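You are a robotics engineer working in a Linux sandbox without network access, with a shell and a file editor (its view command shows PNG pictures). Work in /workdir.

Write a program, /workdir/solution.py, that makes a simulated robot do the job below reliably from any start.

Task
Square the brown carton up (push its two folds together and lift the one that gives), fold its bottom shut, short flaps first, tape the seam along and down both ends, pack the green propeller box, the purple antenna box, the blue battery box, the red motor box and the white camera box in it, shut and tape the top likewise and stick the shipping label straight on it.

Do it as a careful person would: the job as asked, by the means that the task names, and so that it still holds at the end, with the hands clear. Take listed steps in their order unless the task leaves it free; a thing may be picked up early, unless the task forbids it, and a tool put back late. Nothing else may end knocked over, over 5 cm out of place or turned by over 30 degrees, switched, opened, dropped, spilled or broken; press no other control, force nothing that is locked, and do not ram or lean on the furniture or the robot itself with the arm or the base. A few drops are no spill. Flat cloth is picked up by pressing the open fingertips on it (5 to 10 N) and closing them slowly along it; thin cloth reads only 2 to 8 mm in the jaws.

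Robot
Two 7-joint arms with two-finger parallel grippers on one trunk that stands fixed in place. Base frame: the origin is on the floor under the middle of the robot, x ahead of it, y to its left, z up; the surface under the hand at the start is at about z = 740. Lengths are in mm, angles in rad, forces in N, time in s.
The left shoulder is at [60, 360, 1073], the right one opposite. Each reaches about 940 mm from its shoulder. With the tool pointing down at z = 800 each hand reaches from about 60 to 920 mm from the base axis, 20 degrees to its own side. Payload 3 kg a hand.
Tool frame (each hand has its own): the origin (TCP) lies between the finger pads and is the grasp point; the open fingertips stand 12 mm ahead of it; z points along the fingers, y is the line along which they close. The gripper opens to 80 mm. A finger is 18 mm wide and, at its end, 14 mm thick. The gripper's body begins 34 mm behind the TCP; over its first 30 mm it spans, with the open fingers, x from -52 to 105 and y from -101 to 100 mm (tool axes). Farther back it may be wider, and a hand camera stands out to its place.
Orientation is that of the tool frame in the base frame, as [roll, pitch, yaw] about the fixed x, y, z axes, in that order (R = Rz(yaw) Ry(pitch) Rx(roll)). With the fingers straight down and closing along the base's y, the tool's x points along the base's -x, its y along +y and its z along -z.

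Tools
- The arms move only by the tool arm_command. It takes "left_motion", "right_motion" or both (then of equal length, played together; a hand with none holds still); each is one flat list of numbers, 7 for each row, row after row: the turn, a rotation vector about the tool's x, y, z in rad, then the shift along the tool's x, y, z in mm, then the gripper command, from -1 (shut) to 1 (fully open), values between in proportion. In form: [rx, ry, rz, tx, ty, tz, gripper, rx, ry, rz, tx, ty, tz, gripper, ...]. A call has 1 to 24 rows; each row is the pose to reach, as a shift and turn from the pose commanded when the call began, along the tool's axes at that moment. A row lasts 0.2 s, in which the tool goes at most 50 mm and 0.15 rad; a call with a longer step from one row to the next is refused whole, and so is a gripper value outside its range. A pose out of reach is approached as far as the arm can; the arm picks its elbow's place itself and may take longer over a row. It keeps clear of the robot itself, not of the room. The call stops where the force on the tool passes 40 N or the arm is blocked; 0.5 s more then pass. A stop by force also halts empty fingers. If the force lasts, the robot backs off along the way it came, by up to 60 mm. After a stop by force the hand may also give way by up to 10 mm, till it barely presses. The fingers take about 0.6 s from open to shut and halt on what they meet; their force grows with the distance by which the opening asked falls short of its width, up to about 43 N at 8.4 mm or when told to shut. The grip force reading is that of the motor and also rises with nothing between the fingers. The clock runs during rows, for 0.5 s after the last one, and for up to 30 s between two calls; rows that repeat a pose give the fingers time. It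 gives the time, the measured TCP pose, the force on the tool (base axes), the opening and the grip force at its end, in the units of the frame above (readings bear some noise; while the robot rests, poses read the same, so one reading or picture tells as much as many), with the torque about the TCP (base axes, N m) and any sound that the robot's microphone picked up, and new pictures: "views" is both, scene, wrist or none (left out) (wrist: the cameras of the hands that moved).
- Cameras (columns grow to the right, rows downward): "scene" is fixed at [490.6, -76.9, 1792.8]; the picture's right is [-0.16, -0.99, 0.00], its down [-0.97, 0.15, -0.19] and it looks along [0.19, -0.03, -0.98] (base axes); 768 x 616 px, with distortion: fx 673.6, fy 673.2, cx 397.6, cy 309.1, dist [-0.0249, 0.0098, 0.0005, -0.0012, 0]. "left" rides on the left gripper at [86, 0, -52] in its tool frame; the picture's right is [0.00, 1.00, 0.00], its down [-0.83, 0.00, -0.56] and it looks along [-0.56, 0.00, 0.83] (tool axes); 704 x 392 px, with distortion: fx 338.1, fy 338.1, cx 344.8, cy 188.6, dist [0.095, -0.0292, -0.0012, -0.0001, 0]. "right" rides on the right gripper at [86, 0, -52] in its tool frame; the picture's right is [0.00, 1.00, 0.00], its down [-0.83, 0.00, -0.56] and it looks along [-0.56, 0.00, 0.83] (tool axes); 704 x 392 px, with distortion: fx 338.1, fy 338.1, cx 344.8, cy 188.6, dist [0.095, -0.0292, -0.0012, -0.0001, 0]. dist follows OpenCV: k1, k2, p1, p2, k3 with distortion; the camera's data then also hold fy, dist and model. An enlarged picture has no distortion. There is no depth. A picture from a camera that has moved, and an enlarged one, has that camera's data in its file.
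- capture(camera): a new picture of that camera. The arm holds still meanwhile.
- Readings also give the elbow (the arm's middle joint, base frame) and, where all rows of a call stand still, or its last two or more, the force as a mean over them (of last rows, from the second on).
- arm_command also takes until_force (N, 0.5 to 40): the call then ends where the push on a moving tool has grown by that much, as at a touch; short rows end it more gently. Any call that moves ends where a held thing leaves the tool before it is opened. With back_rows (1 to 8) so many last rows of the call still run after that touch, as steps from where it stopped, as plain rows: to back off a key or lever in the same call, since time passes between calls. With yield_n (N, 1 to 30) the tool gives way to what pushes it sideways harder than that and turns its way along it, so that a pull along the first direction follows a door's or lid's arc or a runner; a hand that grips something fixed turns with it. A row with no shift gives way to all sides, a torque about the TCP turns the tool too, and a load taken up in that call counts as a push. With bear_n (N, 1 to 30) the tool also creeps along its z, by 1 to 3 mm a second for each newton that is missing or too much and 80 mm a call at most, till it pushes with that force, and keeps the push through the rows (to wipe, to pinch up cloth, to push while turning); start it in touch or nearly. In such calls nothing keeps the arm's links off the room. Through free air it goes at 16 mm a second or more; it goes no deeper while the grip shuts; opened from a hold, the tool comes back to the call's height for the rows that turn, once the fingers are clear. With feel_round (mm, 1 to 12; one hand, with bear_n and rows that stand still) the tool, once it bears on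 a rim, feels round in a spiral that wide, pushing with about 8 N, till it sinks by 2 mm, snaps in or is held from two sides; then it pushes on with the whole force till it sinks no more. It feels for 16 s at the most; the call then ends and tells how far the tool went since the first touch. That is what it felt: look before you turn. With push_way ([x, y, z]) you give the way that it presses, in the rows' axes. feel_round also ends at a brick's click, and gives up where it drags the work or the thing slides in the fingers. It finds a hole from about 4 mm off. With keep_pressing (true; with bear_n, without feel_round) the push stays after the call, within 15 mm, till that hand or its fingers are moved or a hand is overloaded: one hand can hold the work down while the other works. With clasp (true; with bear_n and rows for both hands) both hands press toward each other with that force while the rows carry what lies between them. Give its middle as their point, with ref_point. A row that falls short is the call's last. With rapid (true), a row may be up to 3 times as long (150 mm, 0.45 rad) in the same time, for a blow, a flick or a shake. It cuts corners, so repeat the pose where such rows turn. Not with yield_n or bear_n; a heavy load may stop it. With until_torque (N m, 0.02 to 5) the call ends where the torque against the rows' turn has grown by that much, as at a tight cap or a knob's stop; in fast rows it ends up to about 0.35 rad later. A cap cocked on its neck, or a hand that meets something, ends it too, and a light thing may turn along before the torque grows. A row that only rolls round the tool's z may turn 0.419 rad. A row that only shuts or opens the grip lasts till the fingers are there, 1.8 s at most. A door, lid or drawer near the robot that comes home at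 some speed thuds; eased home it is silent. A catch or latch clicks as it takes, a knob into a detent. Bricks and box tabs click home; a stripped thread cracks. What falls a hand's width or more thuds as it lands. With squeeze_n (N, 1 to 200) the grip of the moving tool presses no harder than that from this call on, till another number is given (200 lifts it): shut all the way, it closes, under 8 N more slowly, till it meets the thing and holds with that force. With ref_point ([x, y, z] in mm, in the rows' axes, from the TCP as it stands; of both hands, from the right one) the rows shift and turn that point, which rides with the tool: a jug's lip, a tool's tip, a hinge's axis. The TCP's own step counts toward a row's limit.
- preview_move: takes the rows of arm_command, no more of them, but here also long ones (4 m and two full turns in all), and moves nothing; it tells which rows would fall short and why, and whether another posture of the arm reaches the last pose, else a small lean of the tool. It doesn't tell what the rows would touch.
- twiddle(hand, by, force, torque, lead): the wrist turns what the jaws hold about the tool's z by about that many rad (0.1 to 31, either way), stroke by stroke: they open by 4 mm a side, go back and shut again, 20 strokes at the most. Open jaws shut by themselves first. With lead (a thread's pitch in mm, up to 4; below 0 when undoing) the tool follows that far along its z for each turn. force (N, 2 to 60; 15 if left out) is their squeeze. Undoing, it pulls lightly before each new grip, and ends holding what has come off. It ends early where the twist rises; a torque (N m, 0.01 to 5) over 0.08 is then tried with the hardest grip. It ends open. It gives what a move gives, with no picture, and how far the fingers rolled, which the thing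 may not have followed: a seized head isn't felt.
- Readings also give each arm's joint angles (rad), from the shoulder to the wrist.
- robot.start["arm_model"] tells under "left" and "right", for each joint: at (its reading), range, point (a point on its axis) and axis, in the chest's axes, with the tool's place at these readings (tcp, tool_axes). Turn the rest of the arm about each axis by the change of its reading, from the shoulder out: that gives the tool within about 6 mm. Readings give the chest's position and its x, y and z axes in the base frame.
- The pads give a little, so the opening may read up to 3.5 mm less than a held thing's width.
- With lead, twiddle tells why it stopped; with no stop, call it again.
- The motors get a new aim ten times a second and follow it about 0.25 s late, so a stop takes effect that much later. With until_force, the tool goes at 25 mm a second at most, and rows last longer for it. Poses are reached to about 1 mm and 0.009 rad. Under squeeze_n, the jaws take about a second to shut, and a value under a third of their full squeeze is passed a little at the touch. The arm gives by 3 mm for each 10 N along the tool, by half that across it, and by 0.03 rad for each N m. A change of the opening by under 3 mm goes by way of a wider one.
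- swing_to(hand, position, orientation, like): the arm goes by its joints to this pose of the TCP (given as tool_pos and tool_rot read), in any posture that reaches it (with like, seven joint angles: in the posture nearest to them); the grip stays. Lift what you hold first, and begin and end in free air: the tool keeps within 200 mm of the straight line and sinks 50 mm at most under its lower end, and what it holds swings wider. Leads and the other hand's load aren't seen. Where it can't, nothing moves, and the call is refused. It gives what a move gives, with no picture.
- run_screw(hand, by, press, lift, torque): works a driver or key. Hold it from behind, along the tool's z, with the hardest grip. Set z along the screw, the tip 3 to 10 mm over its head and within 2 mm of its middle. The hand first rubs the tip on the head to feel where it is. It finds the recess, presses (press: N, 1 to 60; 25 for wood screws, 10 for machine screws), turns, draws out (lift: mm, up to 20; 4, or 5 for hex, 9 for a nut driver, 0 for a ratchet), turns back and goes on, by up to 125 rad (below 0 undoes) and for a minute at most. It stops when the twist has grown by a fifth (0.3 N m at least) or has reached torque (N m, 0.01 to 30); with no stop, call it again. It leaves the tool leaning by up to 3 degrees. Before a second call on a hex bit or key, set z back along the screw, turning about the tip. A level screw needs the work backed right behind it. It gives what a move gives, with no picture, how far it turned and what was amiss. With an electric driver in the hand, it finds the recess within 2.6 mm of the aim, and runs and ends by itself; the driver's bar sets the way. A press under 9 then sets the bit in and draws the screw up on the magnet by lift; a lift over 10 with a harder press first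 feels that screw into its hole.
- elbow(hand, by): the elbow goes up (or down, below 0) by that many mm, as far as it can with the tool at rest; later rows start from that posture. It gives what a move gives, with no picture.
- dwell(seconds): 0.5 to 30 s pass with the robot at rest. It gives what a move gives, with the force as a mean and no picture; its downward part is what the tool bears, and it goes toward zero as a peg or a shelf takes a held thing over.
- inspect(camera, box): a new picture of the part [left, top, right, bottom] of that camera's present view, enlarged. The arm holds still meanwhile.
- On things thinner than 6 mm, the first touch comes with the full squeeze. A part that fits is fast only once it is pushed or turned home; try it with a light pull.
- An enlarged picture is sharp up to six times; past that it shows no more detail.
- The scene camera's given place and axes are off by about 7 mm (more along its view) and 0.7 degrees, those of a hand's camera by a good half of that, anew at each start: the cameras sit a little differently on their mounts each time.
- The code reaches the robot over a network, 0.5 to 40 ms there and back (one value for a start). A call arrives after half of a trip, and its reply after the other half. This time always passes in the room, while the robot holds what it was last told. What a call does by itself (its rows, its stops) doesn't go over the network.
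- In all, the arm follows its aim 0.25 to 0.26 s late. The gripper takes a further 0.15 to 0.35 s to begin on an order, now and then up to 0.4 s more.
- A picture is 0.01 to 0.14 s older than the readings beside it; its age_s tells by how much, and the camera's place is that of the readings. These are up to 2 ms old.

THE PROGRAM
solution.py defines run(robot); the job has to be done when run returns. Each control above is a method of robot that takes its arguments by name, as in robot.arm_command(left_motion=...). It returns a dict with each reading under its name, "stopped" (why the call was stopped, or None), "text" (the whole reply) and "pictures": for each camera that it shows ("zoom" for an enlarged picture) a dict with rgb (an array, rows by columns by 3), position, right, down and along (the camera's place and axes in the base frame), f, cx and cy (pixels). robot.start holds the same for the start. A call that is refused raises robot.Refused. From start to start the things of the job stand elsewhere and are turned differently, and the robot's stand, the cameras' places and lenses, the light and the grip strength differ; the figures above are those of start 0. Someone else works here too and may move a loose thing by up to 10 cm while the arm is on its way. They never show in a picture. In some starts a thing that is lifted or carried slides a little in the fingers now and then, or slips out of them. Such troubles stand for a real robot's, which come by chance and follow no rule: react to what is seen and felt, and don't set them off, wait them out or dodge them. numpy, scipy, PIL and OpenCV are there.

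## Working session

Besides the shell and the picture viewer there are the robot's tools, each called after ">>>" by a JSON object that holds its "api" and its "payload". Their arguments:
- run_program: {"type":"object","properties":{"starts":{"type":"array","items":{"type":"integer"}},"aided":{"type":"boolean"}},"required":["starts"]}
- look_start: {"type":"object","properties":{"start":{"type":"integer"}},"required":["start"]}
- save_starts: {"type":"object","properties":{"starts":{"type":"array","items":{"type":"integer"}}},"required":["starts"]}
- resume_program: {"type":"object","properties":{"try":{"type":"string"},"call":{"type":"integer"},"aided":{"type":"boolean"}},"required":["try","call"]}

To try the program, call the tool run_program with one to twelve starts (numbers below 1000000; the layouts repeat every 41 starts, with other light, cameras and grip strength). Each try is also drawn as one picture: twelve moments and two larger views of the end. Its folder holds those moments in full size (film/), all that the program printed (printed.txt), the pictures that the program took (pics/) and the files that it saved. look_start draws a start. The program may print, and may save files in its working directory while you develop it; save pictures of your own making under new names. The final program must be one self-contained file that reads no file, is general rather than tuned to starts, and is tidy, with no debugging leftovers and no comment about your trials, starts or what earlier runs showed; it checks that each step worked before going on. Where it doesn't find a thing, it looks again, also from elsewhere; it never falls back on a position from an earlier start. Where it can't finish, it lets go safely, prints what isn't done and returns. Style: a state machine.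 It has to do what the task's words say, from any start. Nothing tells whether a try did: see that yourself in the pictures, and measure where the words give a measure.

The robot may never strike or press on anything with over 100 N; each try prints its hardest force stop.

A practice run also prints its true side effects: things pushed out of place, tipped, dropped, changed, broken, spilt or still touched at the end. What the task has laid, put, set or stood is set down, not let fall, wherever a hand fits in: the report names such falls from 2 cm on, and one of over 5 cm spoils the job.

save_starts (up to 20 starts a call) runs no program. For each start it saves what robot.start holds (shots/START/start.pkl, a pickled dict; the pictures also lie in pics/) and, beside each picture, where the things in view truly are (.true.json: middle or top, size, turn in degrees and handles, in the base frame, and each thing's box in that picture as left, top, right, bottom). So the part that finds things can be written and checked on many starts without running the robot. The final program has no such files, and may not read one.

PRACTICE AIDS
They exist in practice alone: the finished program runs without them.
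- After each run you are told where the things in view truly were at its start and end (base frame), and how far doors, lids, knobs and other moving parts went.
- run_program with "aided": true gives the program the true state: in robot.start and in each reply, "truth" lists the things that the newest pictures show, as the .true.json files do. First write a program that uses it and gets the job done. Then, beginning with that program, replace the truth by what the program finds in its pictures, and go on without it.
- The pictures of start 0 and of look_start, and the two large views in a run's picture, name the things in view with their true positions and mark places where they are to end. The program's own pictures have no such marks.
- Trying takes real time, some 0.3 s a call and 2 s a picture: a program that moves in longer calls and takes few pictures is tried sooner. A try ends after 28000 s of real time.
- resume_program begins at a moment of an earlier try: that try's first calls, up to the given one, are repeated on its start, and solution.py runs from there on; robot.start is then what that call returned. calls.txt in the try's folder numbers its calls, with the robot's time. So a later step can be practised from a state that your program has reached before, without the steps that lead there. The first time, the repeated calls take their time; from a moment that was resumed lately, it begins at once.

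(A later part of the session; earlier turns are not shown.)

```bash
cd /workdir; cat src/40_paths.py
```

```text
# ---------------------------------------------------------------- hand poses and paths

DOWN = np.diag([-1.0, 1.0, -1.0])       # fingers down, closing along y, the camera toward -x
SHOULDERS = {hand: np.array([60, 360 * SIDE[hand], 1073]) for hand in HANDS}
CAMERA = np.array([86, 0, -52.0])       # in the tool's frame
GAZE = unit([-.45, 0, .89])             # the middle of the picture's part above the fingers
HIGH = TABLE + 370                      # clear of everything on the table
LOW_WAY = TABLE + 300                   # the same, unless the carton stands on its open flaps
GUN_GRIP = np.array([-40, -17.6, 0])    # in the gun's frame
GUN_TILT = 18.0                         # of the hand on the gun: the handle then rests against it and cannot droop
FAR_WALL = HALF_LONG + CARD / 2 + ROLLER_RADIUS     # the roller's x on an end wall
FAR_LEAN, NEAR_LEAN = -11.0, -66.0      # of the gun at the end walls: even a weak grip then bears the roller's push
CUTTING_LEAN = -29.0                    # brings the blade to the near wall
WALL_TAPE = 50.0                        # how far down the end walls the tape goes
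STAND_OFFSET = 42.0                     # of the clasp from the lying carton's middle, upward
FLIP_OFFSET = 21.0                      # of the clasp from half the walls' height, toward the top
# Heights and openings at the label: the hand rises as it shuts, so that the lower pad follows the free end's swing.
PINCH = ((3.5, 23), (3.5, 23), (7, 15), (10.5, 8), (14, 0), (14, 0), (14, 0))


class Pose(namedtuple('Pose', 'point axes opening', defaults=[None])):
    """A pose of a tool; an opening of None leaves the fingers as they are."""

    def shifted(self, by):
        return self._replace(point=self.point + by)

    def back(self, by):
        return self.shifted(-by * self.axes[:, 2])

    def raised(self, z):
        return self._replace(point=at_height(self.point, max(z, self.point[2])))

    def righted(self, degrees):
        """Turned so that the fingers point more downward; level fingers turn by the whole angle."""
        turn = Rotation.from_rotvec(np.cross(Z, self.axes[:, 2]) * np.radians(degrees))
        return self._replace(axes=turn.as_matrix() @ self.axes)

    def opened(self, opening):
        return self._replace(opening=opening)

    def toward(self, other, share):
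        turn = Rotation.from_matrix(self.axes.T @ other.axes).as_rotvec()
        return Pose(self.point + (other.point - self.point) * share,
                    self.axes @ Rotation.from_rotvec(turn * share).as_matrix(), other.opening)

    def within(self, place):
        return Pose(place.all(self.point), place.axes @ self.axes, self.opening)

    def carried(self, old, new):
        """The same pose relative to a thing that went from one place to another."""
        return Pose(old.local(self.point), old.axes.T @ self.axes, self.opening).within(new)


def fingertip(point, axes, opening=None, x=0.0, y=0.0):
    """The pose that brings the spot (x, y) of the fingertips' plane to a point."""
    return Pose(np.asarray(point, float) - axes @ [x, y, 12], axes, opening)


def downward(azimuth=0.0, pitch=0.0):
    return rot(Z, azimuth) @ rot(Y, pitch) @ DOWN


def sideways(hand, lean, twist=0.0):
    """The hand comes from its own side, leaning by this much from upright, the camera on top."""
    return rot(Y, twist) @ rot(X, -SIDE[hand] * lean) @ downward(90 * SIDE[hand])


def gaze(point, axes, distance):
    """The pose from which the hand's camera sees a point."""
    return Pose(point - axes @ (CAMERA + GAZE * distance), axes, 80)


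def azimuth_of(axes):
    return np.degrees(np.arctan2(-axes[0, 1], axes[1, 1]))


def easy_posture(hand, pose):
    """The joint angles (rad) that reach a pose with the elbow about on top, and how strained they are."""
    s, z = SIDE[hand], pose.axes[:, 2]
    last = np.linspace(-3.35, 1.8, 52)
    out = -np.outer(np.cos(last), pose.axes[:, 0]) - s * np.outer(np.sin(last), pose.axes[:, 1])
    hinge = np.outer(np.cos(last), pose.axes[:, 1]) - s * np.outer(np.sin(last), pose.axes[:, 0])
    wrist = pose.back(207).point - 88 * out - SHOULDERS[hand]
    span, level = np.linalg.norm(wrist, axis=1), np.hypot(wrist[:, 0], wrist[:, 1])
    dip = np.arccos(np.minimum((span ** 2 + 47600) / (786 * span), 1)) + .21 - np.arcsin(wrist[:, 2] / span)
    ahead = wrist * [1, 1, 0] / level[:, None]
    forearm = ahead * np.cos(dip)[:, None] - np.outer(np.sin(dip), Z)
    over = ahead * np.sin(dip)[:, None] + np.outer(np.cos(dip), Z)
    roll = -s * np.arctan2((hinge * over).sum(1), ahead[:, 0] * hinge[:, 1] - ahead[:, 1] * hinge[:, 0])
    bend = np.arctan2((forearm * out).sum(1), forearm @ z)
    strain = np.abs((forearm * hinge).sum(1)) + np.maximum(np.abs(roll) - 2.3, 0) + np.maximum(-.15 - bend, 0)
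    strain += np.maximum(260 - span, 0) / 100 + np.maximum(span - 712, 0) / 20
    k = np.argmin(strain + .08 * np.abs(roll))
    return np.array([-s * np.arctan2(wrist[k, 1], wrist[k, 0]), .1, 0, 2.1, roll[k], bend[k], last[k]]), strain[k]


def wrist_turn(hand, joints):
    """The turn from the forearm to the tool."""
    return Rotation.from_euler('ZYZ', joints[4:] * [-SIDE[hand], 1, -SIDE[hand]])


def reach_left(hand, pose):
    """How much farther the arm could stretch."""
    x, y, z = (SHOULDERS[hand] - pose.back(207).point) @ pose.axes
    return 715 - np.hypot(np.hypot(x, y) - 88, z)


def drawn_in(hand, pose):
    """The pose, shifted toward the shoulder as far as needed to reach it."""
    while reach_left(hand, pose) < 15:
        pose = pose.shifted(10 * unit(at_height(SHOULDERS[hand] - pose.point, 0)))
    return pose


def hand_balls(pose):
    """The hand and wrist as rows of centre and radius."""
    half = (80 if pose.opening is None else pose.opening) / 2
    balls = [(0, y, z, 22) for y in (-79, -52, -26, 0, 26, 52, 79) for z in (-56, -84)]
    balls += [(-34, 0, -60, 20), (50, 0, -72, 18), (91, 0, -62, 24), (0, 0, -132, 50), (0, 0, -215, 95)]
    for s in (-1, 1):
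        balls += [(0, s * (half + 7), 4, 8), (0, s * (half + 13), -11, 11), (0, s * (half + 14), -26, 12)]
        balls += [(x, s * 93, -42, 9) for x in (-11, 11)]
    balls = np.array(balls, float)
    balls[:, :3] = pose.point + balls[:, :3] @ pose.axes.T
    return balls


def forearm_balls(hand, pose):
    """The forearm's broad end, which stands off from the tool's axis toward the shoulder."""
    point, z = pose.back(207).point, pose.axes[:, 2]
    hinge = unit(np.cross(z, SHOULDERS[hand] - point))
    return np.array([(*(point + 88 * np.cross(hinge, z) + along * hinge), 60) for along in (-85, 0, 85)])


def arm_balls(hand, pose):
    return np.vstack([hand_balls(pose), forearm_balls(hand, pose)])


def between_balls(some, others):
    return np.min(np.linalg.norm(some[:, None, :3] - others[:, :3], axis=-1) - some[:, None, 3] - others[:, 3])


def block_balls(blocks, spacing=25):
    """Points on the edges of blocks, as balls without radius."""
    lines = np.concatenate([b.edges() for b in blocks])
    points = np.vstack([points_on(lines, *sample_lines(lines, spacing)), *(b.corners() for b in blocks)])
    return np.column_stack([points, np.zeros(len(points))])


def balls_along(poses):
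    return np.vstack([hand_balls(pose) for pose in poses])


def balls_within(balls, place):
    return np.column_stack([place.all(balls[:, :3]), balls[:, 3]])


def clearance(balls, blocks):
    return min((np.min(b.distance(balls[:, :3]) - balls[:, 3]) for b in blocks), default=np.inf)


def fold_pose(hand, angle, lift, bite):
    """A hand at its fold of the flat carton, opened to an angle, in the flat carton's frame.

    With a lift of 0 the long panel lies on the table, with 1 the two folds are level.
    """
    opened = np.radians(angle)
    rise = lift * np.arctan2(150 * np.sin(opened), 210 + 150 * np.cos(opened))
    hinge = np.array([0, -30, TABLE + np.interp(angle, [10, 60], [4.0, 6.6])])
    left = hinge + 210 * np.array([0, np.cos(rise), np.sin(rise)])
    right = hinge + 150 * np.array([0, -np.cos(opened - rise), np.sin(opened - rise)])
    inward = unit(right - left) * bite
    if hand == 'left':
        lean = np.clip(angle - np.degrees(rise) - 15, 8, np.interp(lift, [.3, 1], [35, 75]))
        return fingertip(left + inward, rot(X, -lean) @ downward(-90), 50, -9)
    return fingertip(right - inward, rot(X, np.interp(angle, [10, 60], [8, 30])) @ downward(90), 50, -9)


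def squaring_path(hand):
    """Push the folds together, lift the one that gives, go on past square and come back."""
    stages = [(angle, np.clip((angle - 15) / 30, 0, 1)) for angle in (2, 2, 5, 8, 11, *range(15, 136, 5))]
    stages += [(angle, 1) for angle in range(130, 109, -5)] + [(105, .8), (105, .6), (102, .4), (100, .3), (96, .2)]
    return [fold_pose(hand, angle, lift, np.interp(angle, [8, 25, 40], [9, 2, 0])) for angle, lift in stages]


def clasp_pose(hand, half, z, twist, lean=68):
    """A hand with both fingertips on a wall that is half a width from the middle."""
    return fingertip([0, SIDE[hand] * (half + 9 * abs(np.cos(np.radians(lean)))), z], sideways(hand, lean, twist), 60)


def flip_pose(hand, half, z, twist):
    return clasp_pose(hand, half, z, twist, np.interp(abs(twist), [0, 180], [68, 122]))


def short_flap_pose(hand, attitude, inward, up, roll=15):
    """One finger at a short flap, inward and up from its hinge. The left hand has the flap at +x."""
    s = SIDE[hand]
    axes = rot(Y, roll * s) @ (downward(-90) if attitude == 'inverted' else downward(-90 * s, -12))
    point = [s * (HALF_LONG - inward), 0, MIDDLE[attitude] + SHORT_HINGE + up]
    return fingertip(point, axes, 80, y=-40 * s * np.sign(axes[0, 1]))


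def short_flap_path(hand, attitude):
    """Fold a short flap in. The empty carton's flaps are bent far past flat, so that they stay down."""
    stages = [(-38, 115, 5), (-38, 48, 5), (-25, 48, 8), (0, 44), (20, 32), (29, 15), (29, 0), (29, -9)]
    if attitude == 'inverted':
        stages += [(29, -15), (24, -30, 10), (18, -32, 7), (14, -32, 5), (10, -32, 3.5), (6, -32, 2),
                   *[(2, -32, 0)] * 4, (20, -25, 10), (29, -10)]
    return [short_flap_pose(hand, attitude, *stage) for stage in stages + [(29, 20), (20, 60, 10), (0, 115, 5)]]


def holding_path():
    """The left hand's fingers take the two short top flaps down, one after the other.

    The gap between these flaps is as wide as the open fingers, so the hand first leans to the one at +x.
    """
    stages = [(70, 110, 15), (70, 62, 15), (66, 52, 15), (52, 38, 15), (43, 28, 15), (45, 18, 11), (54, 1, 0)]
    return [fingertip([x, 45, MIDDLE['upright'] + SHORT_HINGE + up], rot(Y, tilt) @ downward(-90, -10), 80, y=54)
            for x, up, tilt in stages]


def long_flap_pose(hand, attitude, angle, radius, off=0.0, x=82.0, inside=False):
    """The fingertips on the long flap at the hand's side, which is bent inward by an angle."""
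    s = SIDE[hand]
    bent = rot(X, s * angle)
    normal = bent @ Y * (-s if inside else s)
    axes = downward(-90 * s, -22) if inside else sideways(hand, 65)
    hinge = np.array([x, s * HALF_SHORT, MIDDLE[attitude] + LONG_HINGE])
    point = hinge + bent @ Z * radius + normal * (CARD / 2 + 9 * abs(axes[:, 0] @ normal) + off)
    return fingertip(point, axes, 40 if inside else 6)


def spreading_path(hand):
    """Bend a long top flap far outward from the inside, so that it stays out of the hand's way."""
    stages = [(0, 150, 20), (0, 100, 20), (0, 68, 20)]
    stages += [(-angle, np.interp(angle, [0, 45, 90], [68, 62, 54])) for angle in range(0, 151, 10)]
    stages += [(-angle, 54) for angle in range(135, 50, -15)] + [(-40, 150)]
    return [long_flap_pose(hand, 'upright', *stage, x=0, inside=True) for stage in stages]


def closing_path(hand, attitude, angle, x=82.0):
    """Come behind a long flap that stands at an angle, and bend it flat."""
    if angle < -25:
        stages = [(-60, 160), (angle - 25, 105), (angle - 33, 60)]
    else:
        stages = [(0, 130, 60), (0, 45, 40), (min(angle, 45), 45, 18)]
    bends = np.linspace(max(stages[-1][0], -100), 90, int(90 - stages[-1][0]) // 10 + 1)
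    stages += [(bend, np.interp(bend, [0, 50], [62 if angle < -25 else 45, 45])) for bend in bends] + [(90, 45, -2)]
    return [long_flap_pose(hand, attitude, *stage, x=x) for stage in stages]


def top_of(attitude):
    return MIDDLE[attitude] + LONG_HINGE + CARD / 2


def catching_pose(attitude, angle, off=0.0, up=0.0):
    """The left hand bends its long flap with one finger, leaning away from the right arm."""
    point = np.array([-80, HALF_SHORT, MIDDLE[attitude] + LONG_HINGE + up]) + rot(X, angle) @ [0, CARD / 2 + off, 39]
    return fingertip(point, rot(X, -18) @ DOWN, 80, y=40)


def straddle_pose(attitude):
    """The left hand presses a finger on each long flap."""
    return fingertip([-80, 0, top_of(attitude) - 6], downward(0, -8), 80)


def steady_pose(attitude, up, out=0.0):
    """The left hand holds the carton down beside the seam."""
    return fingertip([10, 55 + out, top_of(attitude) + up], sideways('left', 65), 50, -9)


def gun_pose(x, z, lean, y=0.0):
    """The right hand with the gun's roller at this place; the handle leans toward +x by the angle."""
    gun = rot(Y, lean) @ np.column_stack([-Z, X, -Y])
    return Pose(np.array([x, y, z]) + gun @ (GUN_GRIP - ROLLER), gun @ downward(0, -GUN_TILT))


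def gun_balls(pose):
    """The gun in the hand."""
    rims = [circle(*centre[:2], face, radius, count) for face in (-27, 27)
            for centre, radius, count in ((ROLL, 54, 12), (ROLLER, ROLLER_RADIUS, 6))]
    points = np.vstack([*rims, HANDLE.corners()]) - GUN_GRIP
    return np.column_stack([pose.point + points @ downward(0, -GUN_TILT) @ pose.axes.T, np.full(len(points), 3)])


def gun_grasp(lie=READY, opening=60):
    """The right hand at the handle of the lying gun; it keeps farther from a roll that stands on edge."""
    origin, axes = gun_frame(lie)
    return Pose(origin + axes @ (GUN_GRIP - (10 if lie.slope else 0) * X), downward(0, -GUN_TILT - 1 - lie.slope), opening)


def gun_way(grasp, place, x, y):
    """The way just over the table on which the gun is turned nose down, its roller ending at x, y from the carton."""
    poses = [grasp.toward(gun_pose(x, TABLE, 0, y).within(place), share) for share in np.linspace(0, 1, 9)]
    return [pose.shifted((TABLE + 25 - gun_balls(pose)[:, 2].min()) * Z) for pose in poses]


def label_pinch_pose():
    """The left hand's jaws over and under the label's free end, in the feeder's frame."""
    return fingertip([-35, 0, LABEL_HEIGHT], rot(Y, -55) @ downward(-90), 34)


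def label_laying_pose(x, up, opening=None):
    return fingertip([x, 38, top_of('upright') + up], rot(Y, -42) @ downward(-90), opening)


def work_poses():
    """The poses that bound the work round the carton's spot, in its frame: by hand, and with the gun."""
    poses = {}
    for hand in HANDS:
        poses[hand] = [flip_pose(hand, half, MIDDLE['upright'] + FLIP_OFFSET, 0) for half in (75, 110)]
        poses[hand] += spreading_path(hand)[12:19:3] + closing_path(hand, 'upright', -75)[:5]
        poses[hand] += short_flap_path(hand, 'upright')[:3]
        poses[hand] += [clasp_pose(hand, half, MIDDLE['inverted'], 45).shifted(STAND_OFFSET * X) for half in (105, 140)]
    taping = [gun_pose(x, top_of(attitude) + up, lean) for attitude in MIDDLE for x, up, lean in (
        (FAR_WALL + 14, -WALL_TAPE, FAR_LEAN), (FAR_WALL + 14, 20, -10), (99, 24, 0),
        (-FAR_WALL - 12, -12, NEAR_LEAN), (-FAR_WALL - 4, -WALL_TAPE, NEAR_LEAN))]
    return poses, taping


def within_reach(hand, pose):
    """Whether an arm can come down to a pose without strain."""
    poses = pose, pose.back(70), drawn_in(hand, pose.back(70).raised(LOW_WAY))
    return all(reach_left(hand, pose) > 12 and easy_posture(hand, pose)[1] < .15 for pose in poses)


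def grasps(hand, place, size, pitches, rolls, at_end=False):
    """Ways to take a box, each with a measure of its awkwardness.

    At its end, a box is held by the top edge and hangs low once the hand is upright.
    """
    for quarter, pitch, roll in itertools.product(range(4), pitches, rolls):
        along, across = size[:2] if quarter % 2 == 0 else size[1::-1]
        if across > 50:
            continue
        turned = place.moved(turn=90 * quarter)
        axes = turned.axes @ rot(X, roll) @ downward(0, pitch)
        if at_end:
            pose = Pose(turned(along / 2, 0, TABLE + size[2]) + axes @ [4, 0, 1], axes, across + 24)
        else:
            pose = Pose(turned(z=TABLE + size[2] - 1), axes, across + 24)
        if within_reach(hand, pose):
            yield pose, abs(pitch) / 6 + abs(roll) + abs(wrap(turned.yaw + 90 * SIDE[hand])) / 60


def presses(hand, place, tops):
    """Ways to set an edge of the shut fingers on a thing, each with a measure of its awkwardness."""
    for top, azimuth, pitch in itertools.product(tops, range(-180, 180, 30), (-20, 20, -32, 32, 45)):
        pose = fingertip(place(*top), downward(azimuth, pitch), 4, -9 * np.sign(pitch))
        if within_reach(hand, pose):
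            yield pose, abs(top[0]) / 2 + abs(pitch) / 6 + abs(wrap(azimuth + 90 * SIDE[hand])) / 60
```

```bash
cd /workdir; cat src/50_arms.py src/60_planning.py
```

```text
# ---------------------------------------------------------------- arms

REST = {hand: Pose(np.array([500, -50 + 530 * SIDE[hand], HIGH]), downward(-60 * SIDE[hand]), 80) for hand in HANDS}


class Trouble(Exception):
    """A step did not go as it should."""


class OutOfReach(Trouble):
    """An arm could not follow its path."""


class Arms:
    """Moves the hands along poses given in the base frame."""

    def __init__(self, robot):
        self.robot, self.reply = robot, robot.start
        self.aim = {hand: self.pose(hand) for hand in HANDS}

    def pose(self, hand):
        axes = Rotation.from_euler('xyz', self.reply[hand + '_tool_rot']).as_matrix()
        return Pose(np.array(self.reply[hand + '_tool_pos'], float), axes, self.opening(hand))

    def opening(self, hand):
        return self.reply[hand + '_opening']

    def force(self, hand):
        return np.array(self.reply.get(hand + '_mean force', self.reply[hand + '_contact_force']))

    def _resume_from_reading(self, hand):
        self.aim[hand] = self.pose(hand).opened(self.aim[hand].opening)

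    def _rows(self, paths, step, turn):
        """Cut the paths into rows. Paths with equally many poses keep in step."""
        legs = {}
        for hand, path in paths.items():
            legs[hand], last = [], self.aim[hand]
            for pose in path:
                pose = pose.opened(last.opening) if pose.opening is None else pose
                angle = np.degrees(Rotation.from_matrix(last.axes.T @ pose.axes).magnitude())
                count = max(np.linalg.norm(pose.point - last.point) / step, angle / turn, 1)
                legs[hand].append((last, pose, math.ceil(count)))
                last = pose
        in_step = len({len(path) for path in paths.values()}) == 1
        rows = {hand: [] for hand in paths}
        for hand in paths:
            for k, (last, pose, count) in enumerate(legs[hand]):
                count = max(other[k][2] for other in legs.values()) if in_step else count
                rows[hand] += [last.toward(pose, share) for share in np.arange(1, count + 1) / count]
        length = max((len(r) for r in rows.values()), default=0)
        return {hand: r + r[-1:] * (length - len(r)) for hand, r in rows.items()}, length

    def move(self, paths, step=48, turn=8.4, loaded=False, **options):
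        """Follow a path of poses with each given hand. Tells whether a force that was asked for ended it.

        In free air the move also makes up for the arm's present error; a loaded move keeps the arm's tension.
        """
        if not loaded:
            for hand in paths:
                self._resume_from_reading(hand)
        rows, length = self._rows(paths, step, turn)
        for first in range(0, length, 24):
            motions = {}
            for hand in paths:
                start, numbers = self.aim[hand], []
                for row in rows[hand][first:first + 24]:
                    numbers += [*Rotation.from_matrix(start.axes.T @ row.axes).as_rotvec(),
                                *(row.point - start.point) @ start.axes, np.clip(row.opening / 40 - 1, -1, 1)]
                    self.aim[hand] = row
                motions[hand + '_motion'] = [float(n) for n in numbers]
            self.reply = self.robot.arm_command(**motions, **options)
            stopped = self.reply['stopped']
            shorts = {hand: np.linalg.norm(self.pose(hand).point - self.aim[hand].point) for hand in paths}
            gave_way = stopped or 'bear_n' in options
            for hand, short in shorts.items():
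                if gave_way or short > (7 if f'{hand} hand out of reach' in self.reply['text'] else 25):
                    self._resume_from_reading(hand)
            if max(shorts.values()) > 25 and not gave_way:
                raise OutOfReach(f'the {max(shorts, key=shorts.get)} hand fell {max(shorts.values()):.0f} mm short')
            if stopped and 'as was asked' in stopped:
                return True
            if stopped:
                raise Trouble(stopped)
        return False

    def go(self, hand, *path, **options):
        return self.move({hand: path}, **options)

    def both(self, path_of, place, **options):
        """Move both hands along the paths that a function gives for each, in a place's frame."""
        return self.move({hand: [pose.within(place) for pose in path_of(hand)] for hand in HANDS}, **options)

    def touch(self, hand, pose, force, **options):
        return self.go(hand, pose, until_force=force, step=3, loaded=True, **options)

    def bear(self, hand, path, way, force, **options):
        """Follow a path while pressing along a way with a force."""
        push_way = [float(n) for n in way @ self.pose(hand).axes]
        self.go(hand, *path, bear_n=force, push_way=push_way, **options)

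    def grip(self, hand, opening, **options):
        """Work the fingers where the hand is. Gives the opening that they reach."""
        self.go(hand, *[self.aim[hand].opened(opening)] * 3, loaded=True, **options)
        return self.opening(hand)

    def rise(self, hands, height):
        """Lift hands to a height. If an arm cannot follow, they are set more upright on the way."""
        def paths(tilt):
            poses = {hand: self.pose(hand).opened(None) for hand in hands}
            return {hand: [drawn_in(hand, pose.righted(tilt).raised(height))] for hand, pose in poses.items()
                    if pose.point[2] < height - 15}

        try:
            self.move(paths(0))
        except OutOfReach:
            self.move(paths(35))

    def joints(self, hand):
        return np.array(self.reply[hand + '_joint angles'])

    def _turning_path(self, hand, pose):
        """A straight path to a pose, along which the wrist's joints turn evenly."""
        start, first, last = self.pose(hand), self.joints(hand), easy_posture(hand, pose)[0]
        forearms = [Rotation.from_matrix(p.axes) * wrist_turn(hand, q).inv() for p, q in ((start, first), (pose, last))]
        sway = (forearms[0].inv() * forearms[1]).as_rotvec()
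        path = []
        for share in np.arange(1, 6) / 5:
            turn = forearms[0] * Rotation.from_rotvec(sway * share) * wrist_turn(hand, first + (last - first) * share)
            path.append(Pose(start.point + (pose.point - start.point) * share, turn.as_matrix(), pose.opening))
        return path

    def _awkward(self, hand, wound):
        """Whether the arm is in a posture from which it may not follow: shoulder wound up or wrist turned over."""
        joints, easy = self.joints(hand), easy_posture(hand, self.pose(hand))[0]
        return abs(joints[2]) > wound or joints[5] < -.2 and abs(joints[4] - easy[4]) > 1.2

    def travel(self, poses, height=HIGH):
        """Bring hands to poses by way of a safe height. An arm that fares badly starts anew from the easy posture."""
        stuck = []
        for last_try in (False, True):
            self.rise(poses, height)
            for hand in poses:
                if hand in stuck or self._awkward(hand, 1.7):
                    self.swing(hand)
            try:
                self.move({hand: self._turning_path(hand, drawn_in(hand, pose.raised(height))) + [pose]
                           for hand, pose in poses.items()})
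            except OutOfReach:
                if last_try:
                    raise
            stuck = [hand for hand, pose in poses.items()
                     if self._awkward(hand, 2.3) or np.linalg.norm(self.pose(hand).point - pose.point) > 25]
            if not stuck:
                break
        for hand in poses:
            self._raise_elbow(hand)

    def _raise_elbow(self, hand):
        """An elbow that has sunk inward would be in the other arm's way."""
        inward = SIDE[hand] * unit(np.cross(self.pose(hand).back(207).point - SHOULDERS[hand], Z))
        if self.joints(hand)[1] > .3 and (self.reply[hand + '_elbow'] - SHOULDERS[hand]) @ inward > 60:
            self.reply = self.robot.elbow(hand=hand, by=150)

    def swing(self, hand):
        """Go by the joints into the easy posture, well out on the hand's own side, if there is a way."""
        for shift in ((0, 0, 50), (120, -100 * SIDE[hand], 120)):
            aside = REST[hand].shifted(shift)
            try:
                self.reply = self.robot.swing_to(
                    hand=hand, position=[float(n) for n in aside.point],
                    orientation=[float(n) for n in Rotation.from_matrix(aside.axes).as_euler('xyz')],
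                    like=[float(n) for n in easy_posture(hand, aside)[0]])
            except self.robot.Refused:
                continue
            self._resume_from_reading(hand)
            if self.reply['stopped']:
                raise Trouble(self.reply['stopped'])
            return

# ---------------------------------------------------------------- planning

WORK_POSES, TAPING_POSES = work_poses()
SPREAD = (0, 0, -75, -75)       # the top flaps during packing
# Per box: the pitch at which it is taken by its end (None: upright, in the middle), and the hand's x and y in the
# carton. The two long boxes go on the floor and the others on top of them, where the fingers can set them down.
PACKING = {'green': (24, 34, -26), 'purple': (28, 28, 26), 'blue': (None, 12, 26),
           'red': (None, 25, -24), 'white': (None, -25, -25)}
# A thing goes to a place while a hand goes from one pose to another; the way is 'dragged', 'low' or 'high'.
Move = namedtuple('Move', 'name hand way start end place')
SLACKS = (0, 5, 10)             # by which the margins round things shrink where no move is found


class Table:
    """What stands where, and the places and grasps that follow from it."""

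    def __init__(self):
        self.edge = None
        self.shapes = {'feeder': feeder_shape(), 'board': board_shape(), 'shirts': shirts_shape()}
        self.lies = {'gun': READY, **BOXES}         # for a box, its length, width and height as it lies
        self.places = {}
        self.spot = None            # where the carton is worked on
        self.gun_home = None

    def shape(self, name):
        if name in BOXES:
            return box_shape(name, self.lies[name])
        return gun_shape(self.lies[name]) if name == 'gun' else self.shapes[name]

    def hull(self, name):
        return placed(self.shape(name).hull, self.places[name])

    def blocks(self, without=()):
        return [block for name in self.places if name not in without for block in self.hull(name)]

    def fixtures(self, without=()):
        return self.blocks((*BOXES, *without))

    def obstacles(self, name, carton, slack=0):
        """What a hand has to keep clear of while it moves a thing. The slack takes from the margins."""
        return [Block(block.centre, block.half - slack, block.axes) for block in self.blocks([name]) + carton]

    def loose_boxes(self):
        return [name for name in BOXES if name in self.places]

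    def work_balls(self):
        """The room that the hands, the gun and the carton need, in the frame of the spot."""
        hands = balls_along(WORK_POSES['left'] + WORK_POSES['right'])
        turning = np.column_stack([circle(0, 0, TABLE + 5, 138, 30), np.zeros(30)])
        floor = np.array([(x, y, TABLE + 5, 20) for x in range(-100, 101, 40) for y in range(-70, 71, 35)])
        gun = np.vstack([balls_along(p.opened(22) for p in TAPING_POSES)] + [gun_balls(p) for p in TAPING_POSES])
        return np.vstack([hands, turning, floor]), gun

    def room_at_gun(self, spot):
        """Between the right arm at the gun and the left one that holds the flaps of the carton down."""
        grasp = gun_grasp().within(self.places['gun'])
        return between_balls(np.vstack([arm_balls('right', pose) for pose in (grasp, grasp.back(35))]),
                             arm_balls('left', straddle_pose('upright').within(spot)))

    def choose_spot(self):
        """The place for the carton with the most room and reach to spare."""
        hands, gun = self.work_balls()
        pinch = label_pinch_pose().within(self.places['feeder'])
        pinch = balls_along([pinch, pinch.back(50)])
        shut = [Block.spanning((-109, 109), (-79, 79), (TABLE, top_of('upright')))]
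        filling = [Pose(np.array([x, -26, TABLE + 72]), downward(180 * (x < 0))) for x in (-35, 35)]
        filling += short_flap_path('left', 'upright')[:2]
        clasp = flip_pose('left', HALF_SHORT, MIDDLE['upright'] + FLIP_OFFSET, 0)
        fixtures, but_gun = self.fixtures(), self.fixtures(['gun'])

        def spare(spot):
            reach = [reach_left('right', p.within(spot)) for p in TAPING_POSES + WORK_POSES['right'][-3:]]
            reach += [reach_left('left', p.within(spot)) for p in filling]
            rooms = [min(reach) - 5, 515 - max(reach), spot.x - 130 - self.edge]
            if min(rooms) > -10:
                rooms += [clearance(balls_within(hands, spot), fixtures), clearance(balls_within(gun, spot), but_gun),
                          clearance(pinch, placed(shut, spot)), 55 - 100 * easy_posture('left', clasp.within(spot))[1],
                          self.room_at_gun(spot) + 10]
            return -np.log(np.exp(-np.array(rooms) / 8).sum()) * 8 - 100 * (len(rooms) == 3) - spot.yaw / 5

        spots = itertools.product(range(490, 611, 12), range(-290, -30, 15), (20, 23, 26, 30))
        self.spot = max((Place(*spot) for spot in spots), key=spare)
        return spare(self.spot)

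    def squaring_balls(self):
        """The room needed to square the carton and to clasp it, in the flat carton's frame."""
        poses = [pose for hand in HANDS for pose in squaring_path(hand)[::4] + [fold_pose(hand, 2, 0, -12)]]
        poses += [clasp_pose(hand, half, TABLE + 120, -45).shifted(62 * Y) for hand in HANDS for half in (105, 140)]
        return np.vstack([balls_along(poses), block_balls(flat_shape().hull)])

    def choose_squaring_place(self):
        balls, fixtures = self.squaring_balls(), self.fixtures()

        def worth(place):
            room = min(clearance(balls_within(balls, place), fixtures), place.x - self.edge - 85, 25)
            return room - (place.gap(Place(max(self.spot.x - 60, 480), self.spot.y - 50, 0)) + 4 * abs(place.yaw)) / 15

        places = itertools.product(range(440, 581, 20), range(-350, -49, 15), (-16, -8, 0, 8, 16))
        return max((Place(*place) for place in places), key=worth)

    @staticmethod
    def sweep(route):
        rim = block_balls(flat_shape().hull, 20)
        rim = rim[rim[:, 2] > TABLE + 10]
        return np.vstack([balls_within(rim, a.toward(b, share)) for a, b in zip(route, route[1:])
                          for share in np.linspace(0, 1, 2 + int(a.gap(b) / 15 + abs(a.yaw - b.yaw) / 4))])

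    def choose_route(self, start, goal):
        """A way to slide the flat carton that touches no fixture and few boxes."""
        start = start._replace(yaw=goal.yaw + wrap(start.yaw - goal.yaw))
        fixtures = self.fixtures()

        def cost(route):
            balls = self.sweep(route)
            struck = sum(clearance(balls, self.hull(name)) < 8 for name in self.loose_boxes())
            length = sum(a.gap(b) for a, b in zip(route, route[1:]))
            return 20 * max(0, 8 - clearance(balls, fixtures)) + 10 * struck + length / 25

        routes = [[start, goal]]
        for x, y in itertools.product((-50, 0, 50), (-50, 0, 50, 100)):
            middle = Place(max(goal.x + x, self.edge + 75), goal.y + y, 0)
            routes.append([start, middle._replace(yaw=start.yaw), middle._replace(yaw=goal.yaw), goal])
        return min(routes, key=cost)

    @staticmethod
    def roomiest(hand, options, obstacles):
        """The best of some ways to take hold of a thing, or None if none is free."""
        best, most = None, -np.inf
        for pose, awkward in sorted(options, key=lambda option: option[1]):
            if 15 - awkward > most:
                balls = balls_along([pose, pose.back(30), pose.back(70), pose.shifted(40 * Z), pose.shifted(90 * Z)])
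                balls = np.vstack([balls, forearm_balls(hand, pose)])
                room = min(clearance(balls, obstacles), np.min(balls[:, 2] - balls[:, 3]) - TABLE, 15)
                if room > 4 and room - awkward > most:
                    best, most = pose, room - awkward
        return best

    def packing_grasp(self, name, place, carton):
        """The grasp with which a box can go straight into the carton, once those before it are packed."""
        pitch = PACKING[name][0]
        before = list(BOXES)[:list(BOXES).index(name) + 1]
        obstacles = self.blocks(before) + placed(carton_shape('upright', SPREAD).blocks, carton)
        options = grasps('left', place, self.lies[name], [pitch or 0], (0, -8, 8), at_end=pitch is not None)
        return self.roomiest('left', options, obstacles)

    def lifting_grasp(self, hand, name, place, obstacles):
        options = grasps(hand, place, self.lies[name], (0, 15, -15, 30, -30, 45, -45), (0, -8, 8, -15, 15, -20, 20))
        return self.roomiest(hand, options, obstacles)

    def rim(self, name, place):
        return block_balls(placed(self.shape(name).hull, place), 12)

    def lifts(self, hand, name, obstacles, good):
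        """Moves that lift a box to a good, free place."""
        here = self.places[name]
        grasp = self.lifting_grasp(hand, name, here, obstacles)
        if grasp is None:
            return
        places = [Place(x, y, here.yaw + azimuth - azimuth_of(grasp.axes)) for azimuth in (45, 0, -45, -90, -135, -180)
                  for x in np.arange(max(self.edge + 70, 330), self.edge + 420, 25)
                  for y in np.arange(self.spot.y + 125, self.places['shirts'].y + 130, 25)]
        for place in sorted(places, key=lambda p: p.gap(here) + abs(wrap(p.yaw - here.yaw)) / 2):
            pose = grasp.carried(here, place)
            if (within_reach(hand, pose) and clearance(self.rim(name, place), obstacles) > 45
                    and clearance(balls_along([pose, pose.back(50)]), obstacles) > 10 and good(place)):
                yield Move(name, hand, 'high', grasp, pose, place)

    def drags(self, hand, name, obstacles, good):
        """Moves that draw a thing along the table to a good place. The fingers press behind its middle, lest it tip."""
        here = self.places[name]
        least = min(clearance(self.rim(name, here), obstacles) - 1, 8)
        options = sorted(presses(hand, here, self.shape(name).tops), key=lambda option: option[1])
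        poses = [pose for pose, _ in options if self.roomiest(hand, [(pose, 0)], obstacles)]
        for length, way in itertools.product((35, 60, 100, 150, 200) if poses else (), circle(0, 0, 0, 1, 16)):
            track = [Place(*(here() + way * d)[:2], here.yaw) for d in np.linspace(length, 0, length // 12)]
            if (track[0].x > self.edge + 60 and clearance(self.rim(name, track[0]), obstacles) > 12
                    and clearance(np.vstack([self.rim(name, p) for p in track]), obstacles) > least and good(track[0])):
                for pose in (pose.shifted(-behind * way) for behind in (10, 3) for pose in poses):
                    path = [pose.carried(here, place) for place in track]
                    if (within_reach(hand, path[0]) and self.roomiest(hand, [(pose, 0)], obstacles)
                            and clearance(balls_along(path[::2]), obstacles) > 4):
                        yield Move(name, hand, 'dragged', pose, path[0], track[0])

    def rearrangement(self, names, good, carton):
        """A move that brings one of some boxes to a good place.

        Failing that, it brings one to where the left hand can lift it, takes a neighbour away, or draws one nearer.
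        """
        def liftable(name, place):
            return self.lifting_grasp('left', name, place, self.obstacles(name, carton))

        def gap(place):
            return min(place.gap(self.places[name]) for name in names)

        def aside(name, place):
            return gap(place) > 190 and good(name, place)

        def nearer(name, place):
            handy = Place(self.edge + 150, self.spot.y + 330, 0)
            return place.gap(handy) < self.places[name].gap(handy) - 30

        stuck = [name for name in names if not liftable(name, self.places[name])]
        neighbours = [name for name in self.loose_boxes() if 0 < gap(self.places[name]) < 170]
        neighbours.sort(key=lambda name: gap(self.places[name]))
        goals = (good, names), (liftable, stuck), (aside, neighbours), (nearer, stuck)
        for slack, (goal, chosen) in itertools.product(SLACKS, goals):
            for means, hand, name in itertools.product((self.lifts, self.drags), HANDS, chosen):
                for move in means(hand, name, self.obstacles(name, carton, slack), functools.partial(goal, name)):
                    return move
        raise Trouble('found no way to move the box that is ' + ' or '.join(names))

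    def choose_gun_way(self, grasp, carton, attitude, blocks):
        """The low way for the gun that keeps farthest from the carton, the fixtures and the left arm."""
        obstacles, left = self.fixtures(['gun']) + blocks, arm_balls('left', straddle_pose(attitude).within(carton))

        def cost(end):
            rooms = [min(clearance(np.vstack([gun_balls(pose), hand_balls(pose.opened(22))]), obstacles),
                         between_balls(arm_balls('right', pose), left), reach_left('right', pose))
                     for pose in gun_way(grasp, carton, *end)]
            return np.square(np.minimum(rooms, 40) - 40).sum() + np.hypot(end[0] + 20, end[1] + 190)

        return gun_way(grasp, carton, *min(itertools.product(range(-140, 101, 40), range(-280, -159, 30)), key=cost))

    def gun_move(self, carton):
        """The next move that brings the gun toward its home and onto its plate."""
        here, home, lie = self.places['gun'], self.gun_home, self.lies['gun']
        grasp = gun_grasp(lie, 48)

        def free(pose, slack=0):
            return within_reach('right', pose) and self.roomiest('right', [(pose, 0)], self.obstacles('gun', carton, slack))

        for slack in SLACKS:
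            if free(grasp.within(here), slack):
                break
            for move in self.drags('right', 'gun', self.obstacles('gun', carton, slack),
                                   lambda place: place.y > home.y - 20 and free(grasp.within(place))):
                return move
        else:
            raise Trouble('found no way to get at the gun')
        obstacles = self.obstacles('gun', carton)
        release = Pose(at_height(GUN_GRIP, TABLE + lie.release), rot(X, lie.tip) @ downward(0, -GUN_TILT - 1), 48)
        shifts = itertools.product(range(-150, 1, 50), range(0, 81, 40), (0, -20, 20, 180)) if lie.tip else [(0, 0, 0)]
        for x, y, turn in sorted(shifts, key=lambda shift: np.linalg.norm(np.subtract(shift, (0, max(lie.tip, 0), 0)))):
            place = Place(home.x + x, home.y + y, here.yaw + wrap(home.yaw + turn - here.yaw))
            if not lie.tip or free(release.within(place)) and clearance(self.rim('gun', place), obstacles) > 35:
                sweep = np.vstack([self.rim('gun', here.toward(place, share)) for share in np.linspace(.1, .9, 9)])
                low = abs(place.yaw - here.yaw) < 70 and clearance(sweep, obstacles) > 20
                return Move('gun', 'right', 'low' if low else 'high', grasp.within(here), release.within(place), place)
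        raise Trouble('found no room to turn the gun over')
```

```bash
cd /workdir; sed -n 1,345p src/70_job.py
```

```text
# ---------------------------------------------------------------- the job

SURVEY = [{hand: Pose(np.array([540, y, HIGH + 20]), rot(X, 8 * SIDE[hand]) @ downward(-90 * SIDE[hand]), 80)
           for hand, y in zip(HANDS, ys)} for ys in ((400, -630), (130, -330))]
FACE = {'inverted': 'bottom', 'upright': 'top'}
STEPS = ['square the carton', 'shut the bottom', 'tape the bottom', *(f'pack the {name} box' for name in BOXES),
         'shut the top', 'tape the top', 'stick the label']
# Where to go on after trouble, if not with the same state, and how often a state may run for one step of the job.
RESUME = {'slide': 'clear', 'square': 'assess', 'stand': 'assess', 'flip': 'assess', 'take_gun': 'fetch_gun',
          'tape': 'fetch_gun', 'put_gun': 'fetch_gun', 'stick': 'rub'}
PATIENCE = {'clear': 20, 'pack': 12, 'fetch_gun': 14, 'take_gun': 8, 'slide': 6, 'fold_longs': 6}
Carton = namedtuple('Carton', 'attitude place flaps skew', defaults=[(0, 0, 0, 0), 0.0])


def sure(fit):
    return fit is not None and fit.edges > .4 and fit.colour > .3 and fit.seen > .35


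class Job:
    """The state machine: each state is a method that gives the name of the next one."""

    def __init__(self, robot):
        self.robot, self.arms, self.table = robot, Arms(robot), Table()
        self.eyes = Eyes(robot, self.arms)
        self.carton = None
        self.squaring_place = self.route = self.gun_way = None
        self.loads = {}             # per hand, the pose at which it can set down what it holds
        self.clasping = False
        self.look_alike = {}        # per box, the area of its colour that the carton shows without it
        self.todo = list(STEPS)
        self.visits = Counter()

    def run(self, state='survey'):
        while state:
            self.visits[state, self.todo[0]] += 1
            if self.visits[state, self.todo[0]] > PATIENCE.get(state, 4):
                break
            try:
                state = getattr(self, state)()
            except (Trouble, self.robot.Refused) as trouble:
                print(f'{state}: {trouble}')
                self.let_go()
                state = RESUME.get(state, state)
        self.let_go()
        print('Not done: ' + ', '.join(self.todo) if self.todo else 'The job is done.')

    def finished(self, step):
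        if step in self.todo:
            self.todo.remove(step)

    # ------------------------------------------------------------ looking

    def carton_blocks(self):
        if self.carton.attitude == 'flat':
            return placed(flat_shape().hull, self.carton.place)
        return placed(carton_shape(self.carton.attitude, self.carton.flaps, self.carton.skew).blocks, self.carton.place)

    def travel(self, **poses):
        self.arms.travel(poses, HIGH if self.carton.attitude == 'inverted' else LOW_WAY)

    def pictures_from(self, **poses):
        self.travel(**poses)
        return [self.eyes.look(hand) for hand in poses]

    def watch_pose(self, hand, side_on=None):
        """From the hand's side at the carton, with the wrist turned as it is unless told otherwise."""
        if side_on is None:
            side_on = self.arms.pose(hand).axes[:, 0] @ (SIDE[hand] * Y - Z) < -.5
        axes = sideways(hand, 70) if side_on else downward(-90 * SIDE[hand], -16)
        middle = {'flat': TABLE, 'lying': TABLE + 80, 'inverted': TABLE + 150, 'upright': TABLE + 90}
        return drawn_in(hand, gaze(self.carton.place(z=middle[self.carton.attitude]), axes, 400))

    def fit_carton(self, views, carton, radius):
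        """The carton as these views show it near a guess, and the evidence for it."""
        if carton.attitude == 'flat':
            fit = (find_large(flat_shape(), views, carton.place, radius, np.arange(-180, 180, 6)) if radius
                   else find_near(flat_shape(), views, carton.place))
            return carton._replace(place=fit.place), fit.edges - .1
        fit, flaps, skew = find_carton(views, *carton, radius)
        return Carton(carton.attitude, fit.place, flaps, skew), fit.edges

    def glance(self, views):
        """Correct the carton's place by views taken in the midst of the work, if they show it well. Gives that place."""
        carton, evidence = self.fit_carton(views, self.carton, 0)
        if evidence > .28:
            self.carton = self.carton._replace(place=carton.place)
        return self.carton.place

    def locate_carton(self, views=None, others=()):
        """Find the carton, which may also be in one of some other states. Looks from elsewhere if need be.

        An open carton shows most edges of a shut one too, so the shut one has to match clearly better.
        """
        for attempt in range(3):
            if attempt or not views:
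                views = self.pictures_from(**{hand: self.watch_pose(hand, (None, False, True)[attempt]) for hand in HANDS})
            for radius in (0, 130):
                carton, evidence = max((self.fit_carton(views, guess, radius) for guess in (self.carton, *others)),
                                       key=lambda found: found[1] - .1 * (found[0].flaps == SHUT))
                if evidence > .3:
                    self.carton = carton
                    return views
        raise Trouble('the carton is not to be seen')

    def recognise(self, name, views):
        """Note where these views show a loose thing. Tells whether they do."""
        table, screens = self.table, self.carton_blocks() if self.carton.attitude != 'flat' else ()
        last = table.places.get(name)
        fits = {table.lies.get(name): last and find_near(table.shape(name), views, last, screens)}
        if name == 'gun' and (table.lies[name] != READY or not sure(fits[READY])):
            fits = {lie: find_gun(views, lie, screens) for lie in GUN_LIES}
        elif name == 'feeder' and not sure(fits[None]):
            fits = {None: find_feeder(views)}
        elif name in BOXES and not sure(fits[table.lies[name]]):
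            length, width, height = BOXES[name]
            for size in ((length, width, height), (length, height, width)):
                if not any(map(sure, fits.values())):
                    fits[size] = find_box(views, name, size, screens)
        lies = [lie for lie in fits if sure(fits[lie])]
        if lies:
            table.lies[name] = max(lies, key=lambda lie: fits[lie].edges)
            table.places[name] = fits[table.lies[name]].place
        return bool(lies)

    def find(self, name, hand):
        """Look for a thing from where the hand is, then from farther off and from other sides."""
        point = self.table.places[name](z=TABLE) if name in self.table.places else np.array([620, 100, TABLE])
        poses = [drawn_in(hand, gaze(point, downward(azimuth * SIDE[hand]), 460)) for azimuth in (0, -90)]
        if self.recognise(name, [self.eyes.look(hand)]):
            return
        for pose in poses + [poses_of_both[hand] for poses_of_both in SURVEY]:
            if self.recognise(name, self.pictures_from(**{hand: pose})):
                return
        raise Trouble(f'the {name} thing is not to be seen')

    def reach_for(self, name, hand, pose, offset):
        """Bring a hand near its pose at a thing and look again. Gives the corrected pose, or None if the thing has moved."""
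        before, lie, near = self.table.places[name], self.table.lies.get(name), pose.shifted(offset)
        self.travel(**{hand: near})
        self.find(name, hand)
        now = self.table.places[name]
        stayed = now.gap(before) < 10 and abs(wrap(now.yaw - before.yaw)) < 8 and self.table.lies.get(name) == lie
        there = np.linalg.norm(self.arms.pose(hand).point - near.point) < 25
        return pose.carried(before, now) if stayed and there else None

    # ------------------------------------------------------------ handling

    def rest(self, hand):
        if np.linalg.norm(self.arms.pose(hand).point - REST[hand].point) > 20:
            self.travel(**{hand: REST[hand]})

    def pick_up(self, hand, pose, width, squeeze):
        self.arms.go(hand, pose.back(35))
        self.arms.go(hand, pose.back(25))
        if self.arms.go(hand, pose, until_force=8, step=5, loaded=True):
            raise Trouble('something is in the way of the fingers')
        if abs(self.arms.grip(hand, 0, squeeze_n=squeeze) + 1.5 - width) > 5:
            raise Trouble(f'the fingers shut to {self.arms.opening(hand):.0f} mm instead of {width} mm')
        self.loads[hand] = pose

    def set_down(self, hand, from_afar=True):
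        pose = self.loads[hand]
        held = pose.opened(None)
        if from_afar:
            self.travel(**{hand: held.shifted(35 * Z)})
        self.arms.go(hand, held.shifted(22 * Z))
        self.arms.touch(hand, held.shifted(-8 * Z), 4)
        del self.loads[hand]
        self.arms.grip(hand, pose.opening)
        self.arms.go(hand, self.arms.pose(hand).back(40).opened(None))

    def press_and_slide(self, hand, path, force, step):
        """Set the fingertips on a thing and take it along."""
        self.arms.go(hand, path[0].shifted(12 * Z))
        if not self.arms.touch(hand, path[0].shifted(-10 * Z), 3):
            raise Trouble('the fingers found nothing to press on')
        sunk = (self.arms.pose(hand).point - path[0].point) * Z
        self.arms.bear(hand, [pose.shifted(sunk) for pose in path[:1] * 4 + path[1:]], -Z, force, step=step, turn=4)
        self.arms.go(hand, self.arms.pose(hand).shifted(30 * Z).opened(None))

    def make(self, move):
        """Lift or drag a thing to another place, and look where it has come to lie."""
        name, hand = move.name, move.hand
        self.rest('right' if hand == 'left' else 'left')
        start = self.reach_for(name, hand, move.start, -(130 if name == 'gun' else 70) * move.start.axes[:, 2])
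        if start is None:
            return
        if move.way == 'dragged':
            self.press_and_slide(hand, [start, move.end], 10 if name == 'gun' else 4, 5)
        else:
            self.pick_up(hand, start, start.opening - 24, 200 if name == 'gun' else 25)
            self.arms.go(hand, start.shifted(50 * Z).opened(None), step=20, loaded=True)
            self.loads[hand] = move.end
            if move.way == 'low':
                self.arms.go(hand, move.end.shifted(40 * Z).opened(None), step=30)
            self.set_down(hand, from_afar=move.way == 'high')
        self.table.places[name] = move.place
        self.arms.go(hand, drawn_in(hand, move.end.back(90).opened(80)))
        self.find(name, hand)

    def carry(self, pose_of, half, start, end, lift):
        """Clasp the carton between both hands and set it down anew; start and end are (place, height, twist)."""
        def both(stages, **options):
            self.arms.move({hand: [pose_of(hand, half + gap, z + up, twist).within(place)
                                   for (place, z, twist), gap, up in stages] for hand in HANDS}, **options)

        def on_the_way(share):
            """The wrists turn best while the hands are square to the trunk."""
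            place = start[0].toward(end[0], share)
            return (place._replace(yaw=place.yaw * max(0, 1 - 2 * np.sin(np.pi * share))), lift,
                    start[2] + (end[2] - start[2]) * share)

        self.travel(**{hand: pose_of(hand, half + 60, start[1] + 110, start[2]).within(start[0]) for hand in HANDS})
        both([(start, 45, 40), (start, 30, 0)])
        both([(start, 18, 0)])
        both([(start, -4.5, 0)] * 3, step=6, loaded=True)
        if (self.arms.force('left') - self.arms.force('right')) @ start[0].axes[:, 1] < 4:
            raise Trouble('the hands do not hold the carton')
        self.clasping = True
        both([(on_the_way(share), -4.5, 0) for share in np.linspace(0, 1, 13)] + [(end, -4.5, 8)], step=25, loaded=True)
        both([(end, -4.5, 0)], step=4, loaded=True)
        self.clasping = False
        both([(end, 20, 0), (end, 50, 30)], step=20, loaded=True)
        both([(end, 75, 70), ((end[0]._replace(yaw=0), *end[1:]), 130, 200)])

    def let_go(self):
        """Set down whatever is held, and take both hands clear."""
        arms = self.arms

        def unclasp():
            arms.move({hand: [arms.aim[hand].shifted(-130 * Z)] for hand in HANDS}, until_force=5, step=5, loaded=True)

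        def withdraw(hand):
            arms.go(hand, drawn_in(hand, arms.pose(hand).back(25).shifted(10 * Z).opened(None)))

        def unload(hand):
            if hand in self.loads and arms.opening(hand) > 8:
                arms.rise([hand], HIGH + 60 if self.carton.attitude == 'inverted' else HIGH)
                self.set_down(hand)
            self.loads.pop(hand, None)
            arms.grip(hand, max(arms.opening(hand), 12))

        actions = [unclasp] if self.clasping else []
        actions += [functools.partial(action, hand) for action in (withdraw, unload) for hand in HANDS[::-1]]
        self.clasping = False
        for action in actions + [functools.partial(arms.travel, {hand: REST[hand]}) for hand in ('right', 'left', 'right')]:
            try:
                action()
            except (Trouble, self.robot.Refused) as trouble:
                print(f'while letting go: {trouble}')

    # ------------------------------------------------------------ states

    def survey(self):
        """Calibrate the hands' cameras, find everything and choose where to work."""
        eyes, table = self.eyes, self.table
        mounted = {hand: eyes.mount(hand) for hand in HANDS}
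        views = {hand: [] for hand in HANDS}
        for poses in SURVEY:
            self.arms.travel(poses)
            for hand in HANDS:
                mounted[hand] = mounted[hand] or eyes.mount(hand)
                views[hand].append(eyes.look(hand))
        for hand in HANDS:
            eyes.learn_wood(hand, views[hand])
        flat = find_large(flat_shape(), [views['left'][1], *views['right']], Place(620, -220, 0), 250,
                          np.arange(-180, 180, 6)).place
        self.carton = Carton('flat', flat)
        from_sides = self.locate_carton()
        flat = self.carton.place
        from_front = self.pictures_from(**{hand: gaze(flat(z=TABLE) + 135 * SIDE[hand] * Y, downward(), 400)
                                           for hand in HANDS})
        for hand, *pair in zip(HANDS, from_sides, from_front):
            views[hand] += pair
            eyes.trim(hand, views[hand], flat_shape(), flat)
        self.locate_carton(from_sides + from_front)
        overview = views['left'][:2] + views['right'][:2]
        table.edge = find_table_edge(overview)
        table.places['board'] = find_large(table.shape('board'), [*overview[1:], *from_front], Place(880, -250, 0), 200,
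                                           np.arange(-35, 36, 4)).place
        table.places['shirts'] = find_large(table.shape('shirts'), views['left'][:1], Place(700, 350, 0), 200, [0]).place
        for name in ('gun', 'feeder', *BOXES):
            if not self.recognise(name, overview):
                self.rest('left' if name == 'gun' else 'right')
                self.find(name, 'right' if name == 'gun' else 'left')
        table.gun_home = table.places['gun']
        table.choose_spot()
        self.squaring_place = table.choose_squaring_place()
        return 'clear'

    def clear(self):
        """Move the boxes out of the room that the work on the carton needs, to places from which they can be packed."""
        table = self.table
        self.route = table.choose_route(self.carton.place, self.squaring_place)
        needed = np.vstack([balls_within(np.vstack(table.work_balls()), table.spot), table.sweep(self.route),
                            balls_within(table.squaring_balls(), self.squaring_place)])

        def room(name, place):
            return clearance(needed, placed(table.shape(name).hull, place))

        def good(name, place, margin=25):
            return room(name, place) > margin and table.packing_grasp(name, place, table.spot)

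        names = [name for name in BOXES if not good(name, table.places[name], 8)]
        if names:
            self.make(table.rearrangement(names, good, self.carton_blocks()))
            return 'clear'
        return 'slide'

    def slide(self):
        """Slide the flat carton to the place where it is squared."""
        before = self.carton.place
        self.locate_carton()
        here = self.carton.place
        if here.gap(before) > 25:
            return 'clear'
        if here.gap(self.squaring_place) < 15 and abs(wrap(here.yaw - self.squaring_place.yaw)) < 7:
            return 'square'
        route = [here._replace(yaw=self.route[0].yaw + wrap(here.yaw - self.route[0].yaw)), *self.route[1:]]
        quarter = 90 * round((45 - (route[0].yaw + route[-1].yaw) / 2) / 90)
        press = fingertip([0, -25, TABLE + 12], downward(quarter), 80)
        path = [press.within(a.toward(b, share)) for a, b in zip(route, route[1:]) for share in np.linspace(0, 1, 5)]
        self.travel(left=REST['left'], right=path[0].shifted(50 * Z))
        self.press_and_slide('right', path, 12, 12)
        self.carton = self.carton._replace(place=route[-1])
        self.locate_carton()
        self.route = [self.carton.place, self.squaring_place]
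        return 'slide'

    def square(self):
        """Push the folds together, lift the one that gives, and bend the carton past square."""
        arms, before = self.arms, self.carton.place
        self.locate_carton(self.pictures_from(**{hand: fold_pose(hand, 2, 0, -10).within(before).shifted(170 * Z).opened(80)
                                                 for hand in HANDS}))
        place = self.carton.place
        if place.gap(before) > 25:
            return 'clear'
        for gap, up, step in ((14, 20, 48), (10, 5, 10), (7, 1.5, 3), (5, 0, 2)):
            arms.both(lambda hand: [fold_pose(hand, 2, 0, -gap).shifted(up * Z)], place, step=step)
        arms.both(squaring_path, place, step=12, turn=4.5, loaded=True)
        for hand, shifts in (('right', ((0, -30, 0), (0, -50, 20), (0, -100, 50))), ('left', ((0, 25, 0), (0, 60, 100)))):
            arms.go(hand, *(arms.aim[hand].shifted(place.axes @ shift) for shift in shifts), step=6, loaded=True)
        self.carton = Carton('lying', place.moved(0, 46), skew=-16)
        return 'assess'
```

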